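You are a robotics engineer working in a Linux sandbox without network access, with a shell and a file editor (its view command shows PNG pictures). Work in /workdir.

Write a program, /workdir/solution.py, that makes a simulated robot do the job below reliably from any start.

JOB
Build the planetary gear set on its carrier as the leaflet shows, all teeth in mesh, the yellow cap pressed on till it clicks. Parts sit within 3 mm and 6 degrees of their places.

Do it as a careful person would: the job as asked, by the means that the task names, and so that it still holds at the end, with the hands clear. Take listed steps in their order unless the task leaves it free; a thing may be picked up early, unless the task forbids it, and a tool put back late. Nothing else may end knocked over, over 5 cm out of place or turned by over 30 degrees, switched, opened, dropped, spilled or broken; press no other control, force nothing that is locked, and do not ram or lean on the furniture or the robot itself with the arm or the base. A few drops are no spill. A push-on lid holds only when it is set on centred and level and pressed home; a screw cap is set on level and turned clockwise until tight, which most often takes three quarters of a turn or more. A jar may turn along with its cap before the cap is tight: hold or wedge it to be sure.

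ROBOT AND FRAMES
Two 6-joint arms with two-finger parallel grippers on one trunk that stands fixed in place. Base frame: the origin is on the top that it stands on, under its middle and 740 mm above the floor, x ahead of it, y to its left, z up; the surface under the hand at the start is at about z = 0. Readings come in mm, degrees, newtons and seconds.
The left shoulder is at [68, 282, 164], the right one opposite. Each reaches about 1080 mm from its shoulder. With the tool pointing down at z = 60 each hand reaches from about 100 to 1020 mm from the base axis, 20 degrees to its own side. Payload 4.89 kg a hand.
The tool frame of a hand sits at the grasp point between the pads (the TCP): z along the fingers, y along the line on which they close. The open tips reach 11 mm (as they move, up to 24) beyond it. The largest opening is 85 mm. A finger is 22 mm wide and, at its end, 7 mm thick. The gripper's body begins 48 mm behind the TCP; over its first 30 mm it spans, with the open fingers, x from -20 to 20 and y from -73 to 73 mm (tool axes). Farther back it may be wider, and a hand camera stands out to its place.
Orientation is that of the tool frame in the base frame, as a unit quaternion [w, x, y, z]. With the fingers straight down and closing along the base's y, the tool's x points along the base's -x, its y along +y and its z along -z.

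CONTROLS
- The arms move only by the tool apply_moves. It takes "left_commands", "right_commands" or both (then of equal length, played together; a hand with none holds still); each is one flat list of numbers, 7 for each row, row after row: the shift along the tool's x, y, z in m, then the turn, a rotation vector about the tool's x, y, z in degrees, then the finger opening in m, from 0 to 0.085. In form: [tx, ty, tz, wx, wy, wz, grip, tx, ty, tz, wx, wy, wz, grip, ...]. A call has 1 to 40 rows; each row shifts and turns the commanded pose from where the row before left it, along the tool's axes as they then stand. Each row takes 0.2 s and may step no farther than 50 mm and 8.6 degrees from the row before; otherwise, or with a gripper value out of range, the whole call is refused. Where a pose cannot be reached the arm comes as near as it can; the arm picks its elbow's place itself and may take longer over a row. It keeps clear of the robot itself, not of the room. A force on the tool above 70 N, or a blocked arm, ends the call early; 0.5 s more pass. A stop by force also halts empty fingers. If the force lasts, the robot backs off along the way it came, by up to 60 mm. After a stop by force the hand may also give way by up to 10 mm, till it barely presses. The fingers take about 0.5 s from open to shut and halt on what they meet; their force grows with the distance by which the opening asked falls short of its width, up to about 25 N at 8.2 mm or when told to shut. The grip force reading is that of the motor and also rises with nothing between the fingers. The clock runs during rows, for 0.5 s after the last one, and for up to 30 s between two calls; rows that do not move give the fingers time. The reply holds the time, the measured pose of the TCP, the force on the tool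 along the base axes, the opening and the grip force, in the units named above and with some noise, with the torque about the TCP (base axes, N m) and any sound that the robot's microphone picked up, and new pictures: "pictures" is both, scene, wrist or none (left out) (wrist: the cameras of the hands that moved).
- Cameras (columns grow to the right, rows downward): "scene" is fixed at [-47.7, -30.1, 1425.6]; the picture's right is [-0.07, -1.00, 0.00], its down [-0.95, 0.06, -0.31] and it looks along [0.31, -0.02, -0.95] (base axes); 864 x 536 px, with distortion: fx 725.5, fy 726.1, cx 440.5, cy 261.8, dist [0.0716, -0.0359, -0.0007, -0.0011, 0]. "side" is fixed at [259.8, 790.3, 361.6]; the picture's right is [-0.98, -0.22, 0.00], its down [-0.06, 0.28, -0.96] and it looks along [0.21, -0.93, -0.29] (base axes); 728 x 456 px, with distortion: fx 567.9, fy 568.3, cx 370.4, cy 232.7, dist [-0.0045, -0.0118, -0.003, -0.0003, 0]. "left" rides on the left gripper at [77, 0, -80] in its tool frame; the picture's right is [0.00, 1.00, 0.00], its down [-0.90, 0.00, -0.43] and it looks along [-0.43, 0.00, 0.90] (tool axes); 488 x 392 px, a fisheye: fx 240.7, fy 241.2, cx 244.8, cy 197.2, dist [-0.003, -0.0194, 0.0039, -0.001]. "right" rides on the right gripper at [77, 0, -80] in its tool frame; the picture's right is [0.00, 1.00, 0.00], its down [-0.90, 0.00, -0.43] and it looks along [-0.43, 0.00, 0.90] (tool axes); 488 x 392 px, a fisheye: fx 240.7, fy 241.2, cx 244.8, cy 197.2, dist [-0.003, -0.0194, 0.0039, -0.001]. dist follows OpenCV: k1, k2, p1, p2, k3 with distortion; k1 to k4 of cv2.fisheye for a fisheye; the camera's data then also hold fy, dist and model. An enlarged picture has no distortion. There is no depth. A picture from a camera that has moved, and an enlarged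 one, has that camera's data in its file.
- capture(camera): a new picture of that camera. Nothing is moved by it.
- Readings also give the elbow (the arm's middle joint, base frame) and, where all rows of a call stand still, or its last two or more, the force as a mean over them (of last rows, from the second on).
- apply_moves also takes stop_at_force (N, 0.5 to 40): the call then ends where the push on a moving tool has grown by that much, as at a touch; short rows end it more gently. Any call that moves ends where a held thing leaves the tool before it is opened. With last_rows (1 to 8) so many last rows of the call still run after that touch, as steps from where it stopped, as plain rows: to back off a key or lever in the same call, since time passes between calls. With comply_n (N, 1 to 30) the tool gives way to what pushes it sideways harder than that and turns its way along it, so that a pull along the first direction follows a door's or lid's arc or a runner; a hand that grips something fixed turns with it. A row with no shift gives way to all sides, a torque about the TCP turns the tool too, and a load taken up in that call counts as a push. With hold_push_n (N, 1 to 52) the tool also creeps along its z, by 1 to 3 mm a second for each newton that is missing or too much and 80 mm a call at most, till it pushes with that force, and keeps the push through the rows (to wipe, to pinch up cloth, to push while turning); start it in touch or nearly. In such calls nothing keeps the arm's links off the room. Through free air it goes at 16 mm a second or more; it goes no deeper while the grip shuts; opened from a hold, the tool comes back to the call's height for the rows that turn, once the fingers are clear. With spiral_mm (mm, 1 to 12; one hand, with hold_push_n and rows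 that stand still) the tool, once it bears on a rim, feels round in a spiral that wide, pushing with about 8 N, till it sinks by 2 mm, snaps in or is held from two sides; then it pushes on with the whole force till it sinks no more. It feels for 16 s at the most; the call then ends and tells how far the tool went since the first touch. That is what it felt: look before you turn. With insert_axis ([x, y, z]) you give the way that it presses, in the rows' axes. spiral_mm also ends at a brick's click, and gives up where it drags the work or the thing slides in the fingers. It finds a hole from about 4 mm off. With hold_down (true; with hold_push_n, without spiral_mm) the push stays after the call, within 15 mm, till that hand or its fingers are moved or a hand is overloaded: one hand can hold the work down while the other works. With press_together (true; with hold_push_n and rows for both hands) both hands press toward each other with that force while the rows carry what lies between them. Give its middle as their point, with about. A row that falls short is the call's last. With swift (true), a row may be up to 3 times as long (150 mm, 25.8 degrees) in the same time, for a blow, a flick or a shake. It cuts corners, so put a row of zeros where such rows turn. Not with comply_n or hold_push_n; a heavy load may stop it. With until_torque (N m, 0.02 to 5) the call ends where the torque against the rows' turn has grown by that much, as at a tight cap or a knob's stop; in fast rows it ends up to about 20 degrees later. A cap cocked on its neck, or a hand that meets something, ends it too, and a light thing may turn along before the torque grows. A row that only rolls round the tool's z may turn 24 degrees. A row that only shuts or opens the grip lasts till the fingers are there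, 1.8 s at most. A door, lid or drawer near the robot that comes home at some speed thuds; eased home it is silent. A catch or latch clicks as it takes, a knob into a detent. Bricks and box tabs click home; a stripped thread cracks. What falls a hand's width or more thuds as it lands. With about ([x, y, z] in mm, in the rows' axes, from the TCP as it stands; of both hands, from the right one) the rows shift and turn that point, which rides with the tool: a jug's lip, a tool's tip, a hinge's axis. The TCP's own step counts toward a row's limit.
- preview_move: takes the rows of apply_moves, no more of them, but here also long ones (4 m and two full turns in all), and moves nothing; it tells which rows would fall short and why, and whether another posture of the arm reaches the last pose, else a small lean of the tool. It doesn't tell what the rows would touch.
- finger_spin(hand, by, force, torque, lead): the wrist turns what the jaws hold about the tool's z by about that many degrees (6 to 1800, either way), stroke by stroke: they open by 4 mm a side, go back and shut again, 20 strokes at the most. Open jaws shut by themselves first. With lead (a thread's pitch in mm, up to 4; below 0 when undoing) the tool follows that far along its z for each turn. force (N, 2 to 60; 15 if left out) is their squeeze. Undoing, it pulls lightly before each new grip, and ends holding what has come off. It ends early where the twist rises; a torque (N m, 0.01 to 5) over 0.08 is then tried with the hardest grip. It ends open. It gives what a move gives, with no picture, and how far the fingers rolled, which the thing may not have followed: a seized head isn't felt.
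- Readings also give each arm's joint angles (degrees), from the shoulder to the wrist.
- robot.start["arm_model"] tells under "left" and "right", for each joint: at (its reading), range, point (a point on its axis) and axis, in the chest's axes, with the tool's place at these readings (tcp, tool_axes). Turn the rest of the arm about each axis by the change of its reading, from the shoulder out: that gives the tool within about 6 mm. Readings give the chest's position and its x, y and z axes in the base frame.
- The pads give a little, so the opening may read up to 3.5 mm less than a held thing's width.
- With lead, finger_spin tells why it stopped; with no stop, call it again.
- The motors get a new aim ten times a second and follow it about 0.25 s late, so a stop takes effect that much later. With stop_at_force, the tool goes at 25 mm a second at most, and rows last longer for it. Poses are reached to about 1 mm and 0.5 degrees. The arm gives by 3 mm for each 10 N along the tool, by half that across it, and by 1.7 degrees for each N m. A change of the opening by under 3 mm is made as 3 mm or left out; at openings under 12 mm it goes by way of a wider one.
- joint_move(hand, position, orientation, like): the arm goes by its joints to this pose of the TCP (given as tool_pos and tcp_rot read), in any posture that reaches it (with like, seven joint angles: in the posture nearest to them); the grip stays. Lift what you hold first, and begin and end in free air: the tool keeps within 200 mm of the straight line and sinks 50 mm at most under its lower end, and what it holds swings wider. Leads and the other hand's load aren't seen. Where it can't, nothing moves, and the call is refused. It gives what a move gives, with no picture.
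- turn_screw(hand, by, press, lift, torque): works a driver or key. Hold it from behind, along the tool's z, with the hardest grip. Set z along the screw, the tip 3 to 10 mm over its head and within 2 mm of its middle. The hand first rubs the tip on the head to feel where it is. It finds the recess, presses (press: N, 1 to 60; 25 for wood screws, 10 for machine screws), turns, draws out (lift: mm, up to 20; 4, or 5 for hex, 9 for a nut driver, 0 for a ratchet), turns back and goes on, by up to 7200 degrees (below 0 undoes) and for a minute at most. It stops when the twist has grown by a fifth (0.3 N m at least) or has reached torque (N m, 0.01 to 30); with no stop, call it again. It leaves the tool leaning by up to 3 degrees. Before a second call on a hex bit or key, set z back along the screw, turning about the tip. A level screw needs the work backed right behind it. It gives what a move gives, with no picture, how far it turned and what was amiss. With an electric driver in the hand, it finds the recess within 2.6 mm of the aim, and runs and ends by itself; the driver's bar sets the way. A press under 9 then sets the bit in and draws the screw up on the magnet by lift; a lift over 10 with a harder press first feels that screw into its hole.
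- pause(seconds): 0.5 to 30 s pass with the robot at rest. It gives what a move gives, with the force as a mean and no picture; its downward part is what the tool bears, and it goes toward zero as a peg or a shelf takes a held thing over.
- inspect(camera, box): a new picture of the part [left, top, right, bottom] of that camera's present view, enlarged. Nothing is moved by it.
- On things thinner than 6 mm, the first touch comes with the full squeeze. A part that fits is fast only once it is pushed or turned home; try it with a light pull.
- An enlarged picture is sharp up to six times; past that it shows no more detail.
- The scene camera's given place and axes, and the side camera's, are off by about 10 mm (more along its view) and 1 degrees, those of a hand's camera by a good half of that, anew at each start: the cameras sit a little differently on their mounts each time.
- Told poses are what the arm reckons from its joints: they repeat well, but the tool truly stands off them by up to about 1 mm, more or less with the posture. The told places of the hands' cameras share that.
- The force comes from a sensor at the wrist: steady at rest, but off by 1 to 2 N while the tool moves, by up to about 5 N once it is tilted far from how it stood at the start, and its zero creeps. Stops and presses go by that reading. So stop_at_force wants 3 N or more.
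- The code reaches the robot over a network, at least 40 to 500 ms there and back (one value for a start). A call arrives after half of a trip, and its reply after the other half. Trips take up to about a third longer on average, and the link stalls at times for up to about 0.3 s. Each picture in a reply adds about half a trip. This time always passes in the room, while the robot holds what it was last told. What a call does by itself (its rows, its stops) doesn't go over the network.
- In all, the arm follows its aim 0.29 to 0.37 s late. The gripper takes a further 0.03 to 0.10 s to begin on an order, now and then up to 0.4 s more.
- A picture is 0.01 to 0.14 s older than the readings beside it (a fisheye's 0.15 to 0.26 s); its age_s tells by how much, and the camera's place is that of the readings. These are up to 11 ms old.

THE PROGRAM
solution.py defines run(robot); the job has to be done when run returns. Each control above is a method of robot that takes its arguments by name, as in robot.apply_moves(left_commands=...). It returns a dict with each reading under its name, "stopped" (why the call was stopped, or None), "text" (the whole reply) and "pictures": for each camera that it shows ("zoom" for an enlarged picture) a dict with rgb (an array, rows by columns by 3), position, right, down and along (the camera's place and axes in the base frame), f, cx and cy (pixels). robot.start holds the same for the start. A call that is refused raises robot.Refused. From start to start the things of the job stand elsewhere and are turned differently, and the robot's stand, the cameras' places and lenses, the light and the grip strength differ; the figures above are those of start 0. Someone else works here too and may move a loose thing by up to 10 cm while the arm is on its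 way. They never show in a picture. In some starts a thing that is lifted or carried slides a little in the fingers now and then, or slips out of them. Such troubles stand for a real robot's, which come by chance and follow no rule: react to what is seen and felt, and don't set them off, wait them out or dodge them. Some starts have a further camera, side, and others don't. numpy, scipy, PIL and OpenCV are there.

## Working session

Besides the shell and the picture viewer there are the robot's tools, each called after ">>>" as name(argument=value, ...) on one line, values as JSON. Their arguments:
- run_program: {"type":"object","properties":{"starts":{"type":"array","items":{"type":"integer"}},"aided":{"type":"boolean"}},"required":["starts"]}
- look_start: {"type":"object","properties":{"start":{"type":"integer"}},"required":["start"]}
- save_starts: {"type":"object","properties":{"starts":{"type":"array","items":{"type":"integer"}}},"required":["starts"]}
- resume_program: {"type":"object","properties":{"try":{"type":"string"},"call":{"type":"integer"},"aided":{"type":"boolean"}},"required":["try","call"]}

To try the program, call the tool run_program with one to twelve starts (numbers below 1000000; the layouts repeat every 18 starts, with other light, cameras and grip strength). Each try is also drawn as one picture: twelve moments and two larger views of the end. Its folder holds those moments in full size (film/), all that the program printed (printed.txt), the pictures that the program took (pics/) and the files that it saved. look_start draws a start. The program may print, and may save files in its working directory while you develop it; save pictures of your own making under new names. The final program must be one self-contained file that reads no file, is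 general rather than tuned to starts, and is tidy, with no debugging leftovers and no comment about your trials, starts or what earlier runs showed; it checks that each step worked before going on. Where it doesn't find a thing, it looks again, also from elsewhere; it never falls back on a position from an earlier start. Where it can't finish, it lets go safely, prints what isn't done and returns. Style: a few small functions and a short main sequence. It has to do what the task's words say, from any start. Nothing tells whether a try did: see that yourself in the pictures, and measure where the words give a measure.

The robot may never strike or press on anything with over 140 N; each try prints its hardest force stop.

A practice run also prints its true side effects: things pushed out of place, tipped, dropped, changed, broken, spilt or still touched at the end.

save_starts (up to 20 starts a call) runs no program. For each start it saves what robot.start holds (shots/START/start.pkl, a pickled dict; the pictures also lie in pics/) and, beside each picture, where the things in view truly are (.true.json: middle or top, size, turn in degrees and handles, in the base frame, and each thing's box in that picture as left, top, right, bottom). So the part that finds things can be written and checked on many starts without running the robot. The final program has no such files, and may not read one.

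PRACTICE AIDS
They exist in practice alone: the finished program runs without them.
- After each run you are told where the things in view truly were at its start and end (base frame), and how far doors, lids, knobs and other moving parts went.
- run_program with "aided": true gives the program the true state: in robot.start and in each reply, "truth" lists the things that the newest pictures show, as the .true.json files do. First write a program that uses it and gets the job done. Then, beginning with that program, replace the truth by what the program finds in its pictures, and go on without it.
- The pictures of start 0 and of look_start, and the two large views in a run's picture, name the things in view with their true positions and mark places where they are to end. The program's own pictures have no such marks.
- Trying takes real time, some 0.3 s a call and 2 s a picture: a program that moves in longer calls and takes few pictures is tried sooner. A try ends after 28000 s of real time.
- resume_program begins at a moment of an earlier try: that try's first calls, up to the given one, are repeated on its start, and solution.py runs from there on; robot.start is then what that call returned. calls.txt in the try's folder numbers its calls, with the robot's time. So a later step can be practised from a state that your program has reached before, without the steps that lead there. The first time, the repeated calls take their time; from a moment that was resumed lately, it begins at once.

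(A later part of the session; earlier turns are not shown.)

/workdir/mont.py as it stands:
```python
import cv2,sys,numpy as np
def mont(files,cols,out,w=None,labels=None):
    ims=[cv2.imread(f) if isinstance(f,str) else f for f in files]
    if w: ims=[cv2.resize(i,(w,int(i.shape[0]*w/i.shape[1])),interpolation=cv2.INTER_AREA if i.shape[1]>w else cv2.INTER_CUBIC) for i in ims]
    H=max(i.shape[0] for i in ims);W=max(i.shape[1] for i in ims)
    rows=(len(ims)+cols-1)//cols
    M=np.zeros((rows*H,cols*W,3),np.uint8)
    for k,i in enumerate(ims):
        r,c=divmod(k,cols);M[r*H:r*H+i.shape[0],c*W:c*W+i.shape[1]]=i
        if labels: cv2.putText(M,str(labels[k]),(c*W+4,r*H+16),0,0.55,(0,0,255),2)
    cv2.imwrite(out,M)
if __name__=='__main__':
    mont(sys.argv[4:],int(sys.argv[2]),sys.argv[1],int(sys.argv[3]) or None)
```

View /workdir/v/a.png

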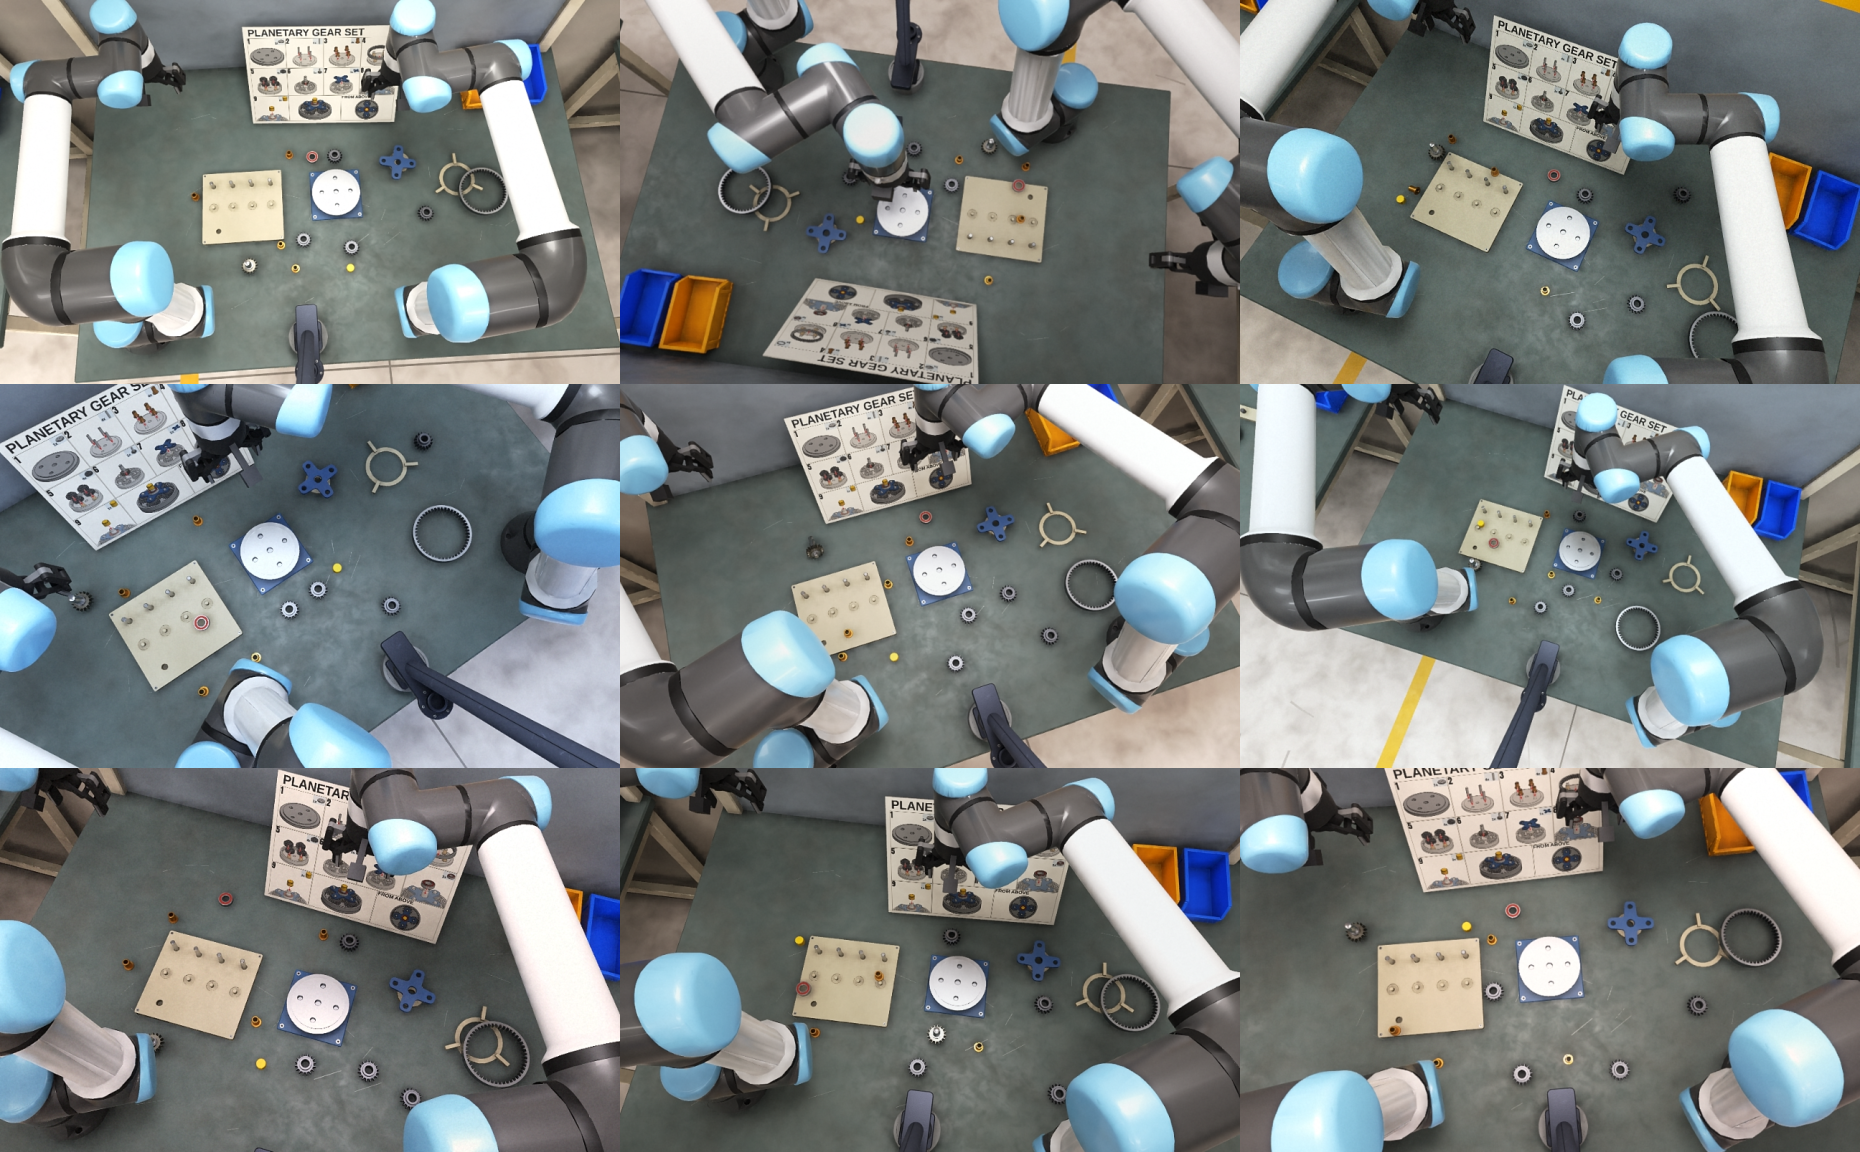

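View /workdir/v/b.png

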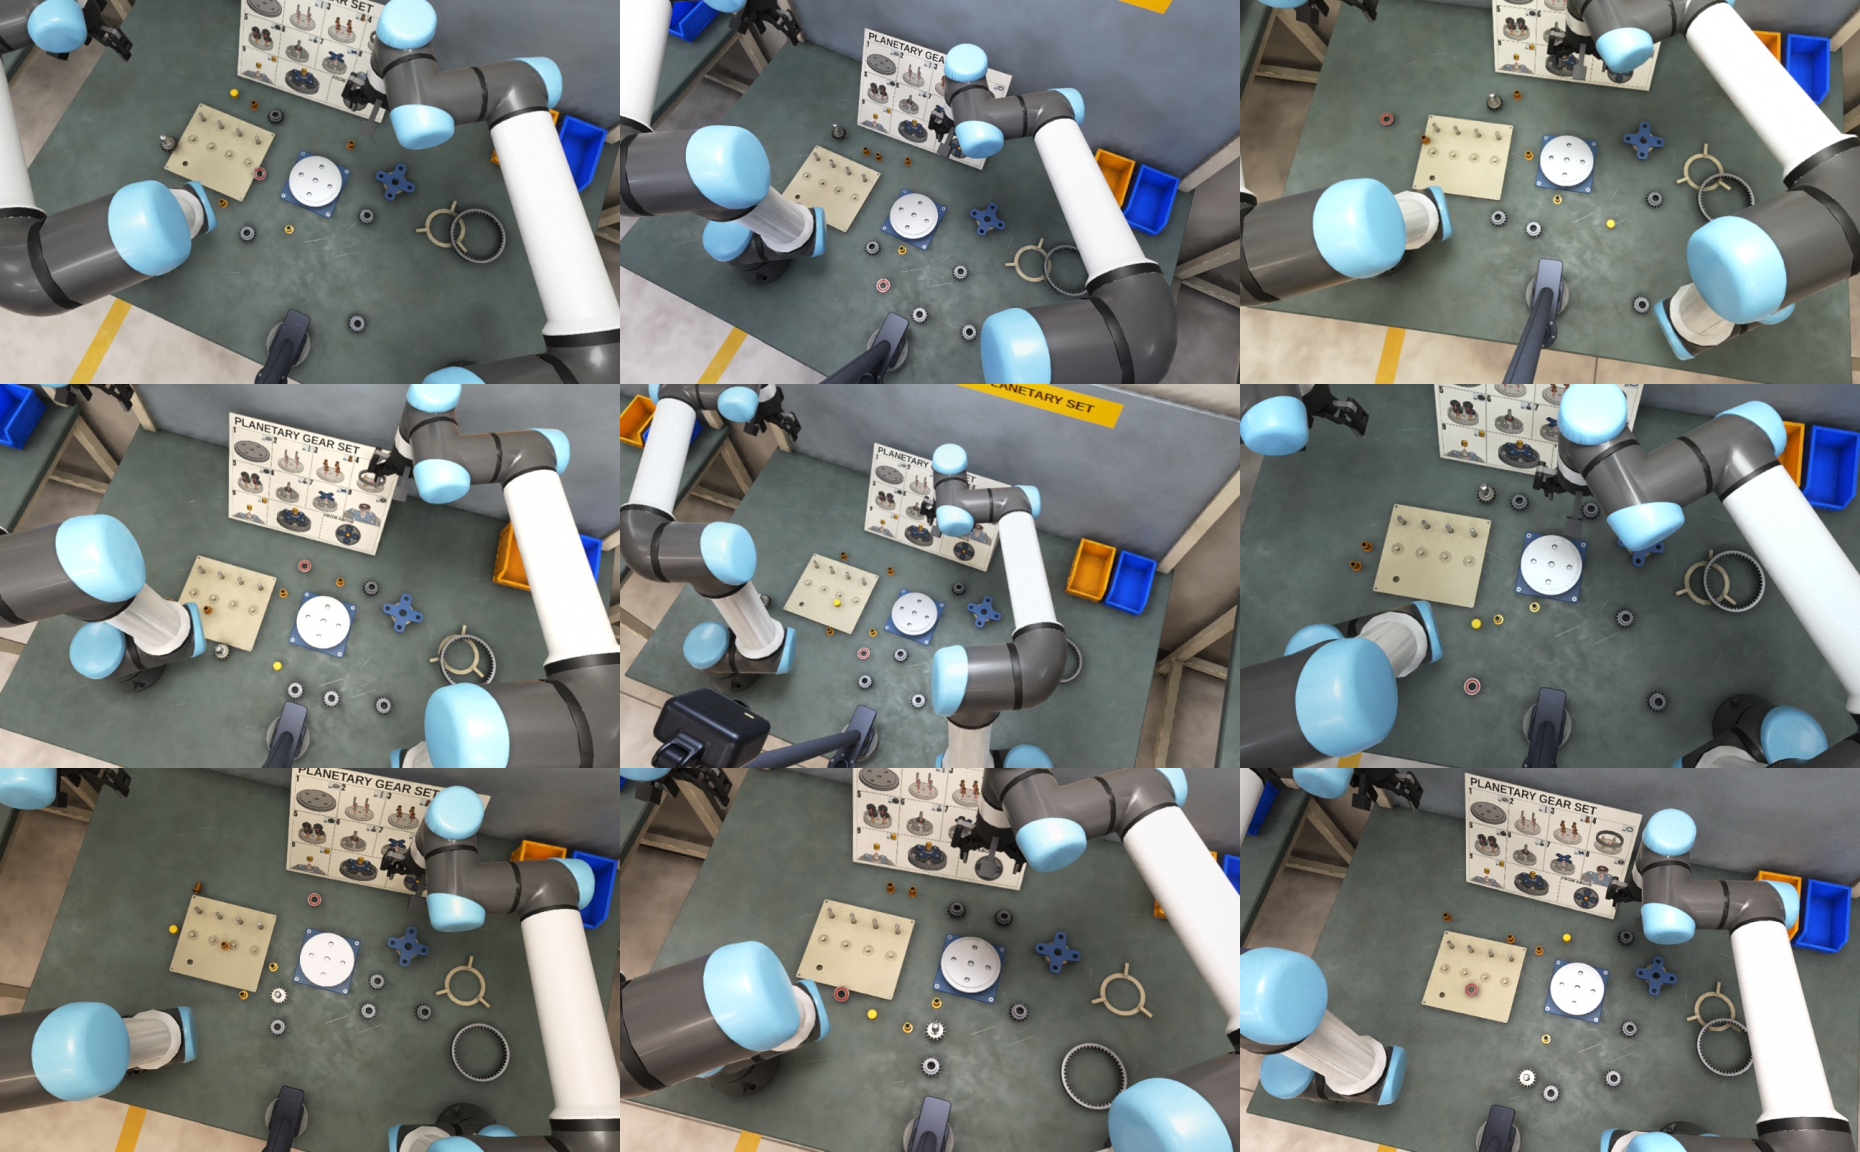

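```bash
cd /workdir && grep -h '^study' runs/01[345]*/log.txt | sed 's/  */ /g' | cut -c1-150 | head -40; cat dev/t.py; grep -h '^fixture' runs/015*/log.txt | sed 's/  */ /g' | head -30
```

```text
study planet gear 0.42 [ 260.17 -147.04 -18.23] tilt 96.9 yaw -140.2
study carrier plate 0.79 [ 471.94 -139.98 9.13] tilt 0.8 yaw -89.9
study pin 0.60 [390.4 84.46 -13.23] tilt 9.5 yaw 103.2
study pin 0.56 [322.93 103.53 -38.07] tilt 11.4 yaw 102.7
study pin 0.67 [457.83 107.8 -33.78] tilt 13.5 yaw 154.2
study pin 0.65 [425.5 48.21 22.8 ] tilt 1.3 yaw 0.0
study pin 0.69 [456.54 109.3 -34.48] tilt 12.0 yaw 154.4
study pin 0.66 [425.61 48.52 23.3 ] tilt 1.1 yaw 0.0
study pin 0.63 [425.55 48.68 23.44] tilt 1.2 yaw 0.0
study pin 0.64 [425.76 48.75 23.41] tilt 1.0 yaw 0.0
study pin 0.62 [425.43 48.74 23.32] tilt 1.1 yaw 0.0
study pin 0.45 [388.61 42.23 -14.83] tilt 10.7 yaw -155.4
study bush 0.00 [458.85 177.54 15.89] tilt 116.4 yaw -80.5
study bush [151.4 70.18 12.25] 0.86 [152.31 70.33 0.16] tilt 0.1 yaw 0.0
study ring gear [ 361.32 -340.19 8.5 ] 0.67 [ 359.06 -342.82 11.72] tilt 10.3 yaw 47.4
study bush [566.28 70.71 12.25] 0.86 [567.17 70.34 -1.43] tilt 0.5 yaw 0.0
study sun gear [334.15 87.94 18.04] 0.15 [360.15 86.4 14.23] tilt 72.4 yaw -66.6
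study sun gear [368.44 83.84 18.04] 0.13 [323.75 70.09 24.76] tilt 83.4 yaw -30.8
study sun gear [341.92 106.61 65.04] 0.06 [376.31 50.37 44.41] tilt 107.5 yaw 121.0
study sun gear [279.09 182.31 24. ] 0.17 [288.78 188.7 55.49] tilt 91.8 yaw 172.9
study sun gear [278.86 179.79 30.04] 0.16 [288.77 186.06 54.9 ] tilt 91.7 yaw 169.6
study sun gear [427.62 8.11 35.5 ] 0.19 [394.31 -25.46 7.92] tilt 35.5 yaw 29.0
study sun gear [278.35 356.67 30.04] 0.15 [276.32 343.51 78.33] tilt 84.7 yaw 91.5
study sun gear [252.92 294.12 18.04] 0.08 [242.92 308.33 42.45] tilt 120.1 yaw 16.6
study sun gear [278.84 178.95 30.04] 0.06 [286.8 123.3 23.15] tilt 98.6 yaw 96.7
study sun gear [278.5 200.87 30.04] 0.15 [235.38 198.37 31.61] tilt 88.1 yaw 2.5
study sun gear [427.74 7.83 35.5 ] 0.31 [434.58 -25.46 -0.59] tilt 23.7 yaw 103.3
study bush [249.33 122.25 12.25] 0.85 [249.9 122.38 -0.04] tilt 1.1 yaw 0.0
study sun gear [ 428.13 -319.87 18.04] 0.09 [ 413.35 -339.54 32.71] tilt 77.3 yaw 15.1
study sun gear [ 224.65 -293.2 12. ] 0.00 [ 244.53 -290.58 61.57] tilt 144.0 yaw 143.0
study sun gear [ 354.65 -366.01 18.04] 0.10 [ 393.36 -368.12 28.67] tilt 100.3 yaw -171.8
study sun gear [ 405.14 -381.35 18.04] 0.08 [ 393.77 -366.16 114.17] tilt 148.4 yaw -97.6
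study sun gear [423.66 10.73 35.5 ] 0.09 [446.56 64.48 25.59] tilt 72.3 yaw -126.6
study sun gear [338.81 8.74 35.5 ] 0.26 [340.1 -22.27 1.78] tilt 22.8 yaw 90.3
study sun gear [278.85 182.39 30.04] 0.08 [235.92 192.32 27.53] tilt 87.2 yaw -8.2
study sun gear [278.61 359.21 30.04] 0.14 [288.45 340.73 36.98] tilt 91.5 yaw 175.2
study sun gear [356.82 10.77 35.5 ] 0.18 [364.67 6.65 3.9 ] tilt 36.0 yaw 65.7
study sun gear [278.97 180.76 30.04] 0.16 [235.42 193.1 30.14] tilt 90.7 yaw -17.2
study sun gear [380.63 52.15 35.5 ] 0.07 [365.46 35.5 48.79] tilt 99.7 yaw 114.3
study sun gear [279.27 203.24 30.04] 0.17 [292. 208.4 20.62] tilt 76.6 yaw 172.8
import sys,pickle,glob,time;sys.path[:0]=['/workdir']
from mont import mont
for f in sorted(glob.glob('/workdir/src/[a-z]_*.py')): exec(compile(open(f).read(),f,'exec'))
np.set_printoptions(precision=2,suppress=True,linewidth=200)
def load(f): return pickle.load(open(f,'rb'))
def mk(pic,d=None):
    T=np.eye(4);T[:3,:3]=Rotation.from_matrix(np.array([pic['right'],pic['down'],pic['along']]).T).as_matrix();T[:3,3]=pic['position']
    if d is not None: T=T@shift(*d[:3])@turn(np.degrees(d[3:]))
    return View(pic['rgb'],T,pic['f'],(pic['cx'],pic['cy']))
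def draw(v,items,scale=1,col=(255,0,255),crop=None):
    im=cv2.resize(v.rgb[:,:,::-1],None,fx=scale,fy=scale,interpolation=cv2.INTER_CUBIC).copy()
    for sh,pose in items:
        for u in v.outline(sh,pose,True)[1]:
            if np.abs(u).max()<5000: cv2.circle(im,tuple(np.round(((u+.5)*scale-.5)*16).astype(int)),12,col,-1,cv2.LINE_AA,4)
    return im
KIND={'planet pin':PIN,'flanged bush':BUSH,'ring gear':RING,'planet gear':PLANET,'sun gear':SUN,'carrier plate':PLATE,'ball bearing':BEARING}
def desc(p): return '%s tilt %.1f yaw %.1f'%(p[:3,3],tilt_of(p),bearing_of(upright(p)[:3,0]))
fixture carrier 0.54 [377.71 -99.39 0. ] tilt 0.0 yaw 0.0
fixture board 0.76 [359.13 163.78 0. ] tilt 0.0 yaw 0.0
fixture leaflet 0.71 [607.81 -82.32 0. ] tilt 0.0 yaw -2.5
fixture board [363.6 164.65 -0.05] tilt 0.1 yaw 0.1
fixture leaflet [611.56 -82.81 0. ] tilt 0.0 yaw -3.3
fixture carrier 0.60 [388.75 5.22 0. ] tilt 0.0 yaw 0.0
fixture board 0.60 [372.55 271.6 -0. ] tilt 0.0 yaw 0.0
fixture leaflet 0.70 [613.44 67.93 0. ] tilt 0.0 yaw -1.2
fixture board [365.6 264.82 -0.02] tilt 0.2 yaw -0.1
fixture leaflet [607.79 59.33 0. ] tilt 0.0 yaw -0.2
fixture carrier 0.29 [383.1 52.36 -0. ] tilt 0.0 yaw 0.0
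fixture board 0.65 [373.75 324.02 0. ] tilt 0.0 yaw 0.0
fixture leaflet 0.71 [602.15 62.71 0. ] tilt 0.0 yaw -2.5
fixture board [366. 314.09 -0.06] tilt 0.2 yaw 0.1
fixture leaflet [594.08 63.15 -0. ] tilt 0.0 yaw -0.9
fixture carrier 0.59 [385.34 -2.23 -0. ] tilt 0.0 yaw 0.0
fixture board 0.57 [360.53 263.52 -0. ] tilt 0.0 yaw 0.0
fixture leaflet 0.70 [599.26 122.04 -0. ] tilt 0.0 yaw 1.2
fixture board [365.95 265.09 -0.11] tilt 0.2 yaw -0.2
fixture leaflet [600.4 131.27 -0. ] tilt 0.0 yaw 1.7
fixture carrier 0.47 [383.66 7.48 -0. ] tilt 0.0 yaw 0.0
fixture board 0.55 [359.4 276.38 -0. ] tilt 0.0 yaw -1.2
fixture leaflet 0.70 [603.54 50.96 0. ] tilt 0.0 yaw -2.5
fixture board [365.62 265.56 -0.1 ] tilt 0.1 yaw -0.2
fixture leaflet [609.85 42.26 -0. ] tilt 0.0 yaw -1.4
fixture carrier 0.56 [369.43 99.85 -0. ] tilt 0.0 yaw 0.0
fixture board 0.63 [350.37 355.45 -0. ] tilt 0.0 yaw 0.0
fixture leaflet 0.66 [590.18 209.11 0. ] tilt 0.0 yaw 3.7
fixture board [365.96 367.31 -0.13] tilt 0.2 yaw 0.1
fixture leaflet [602.82 217.12 -0. ] tilt 0.0 yaw 3.5
```

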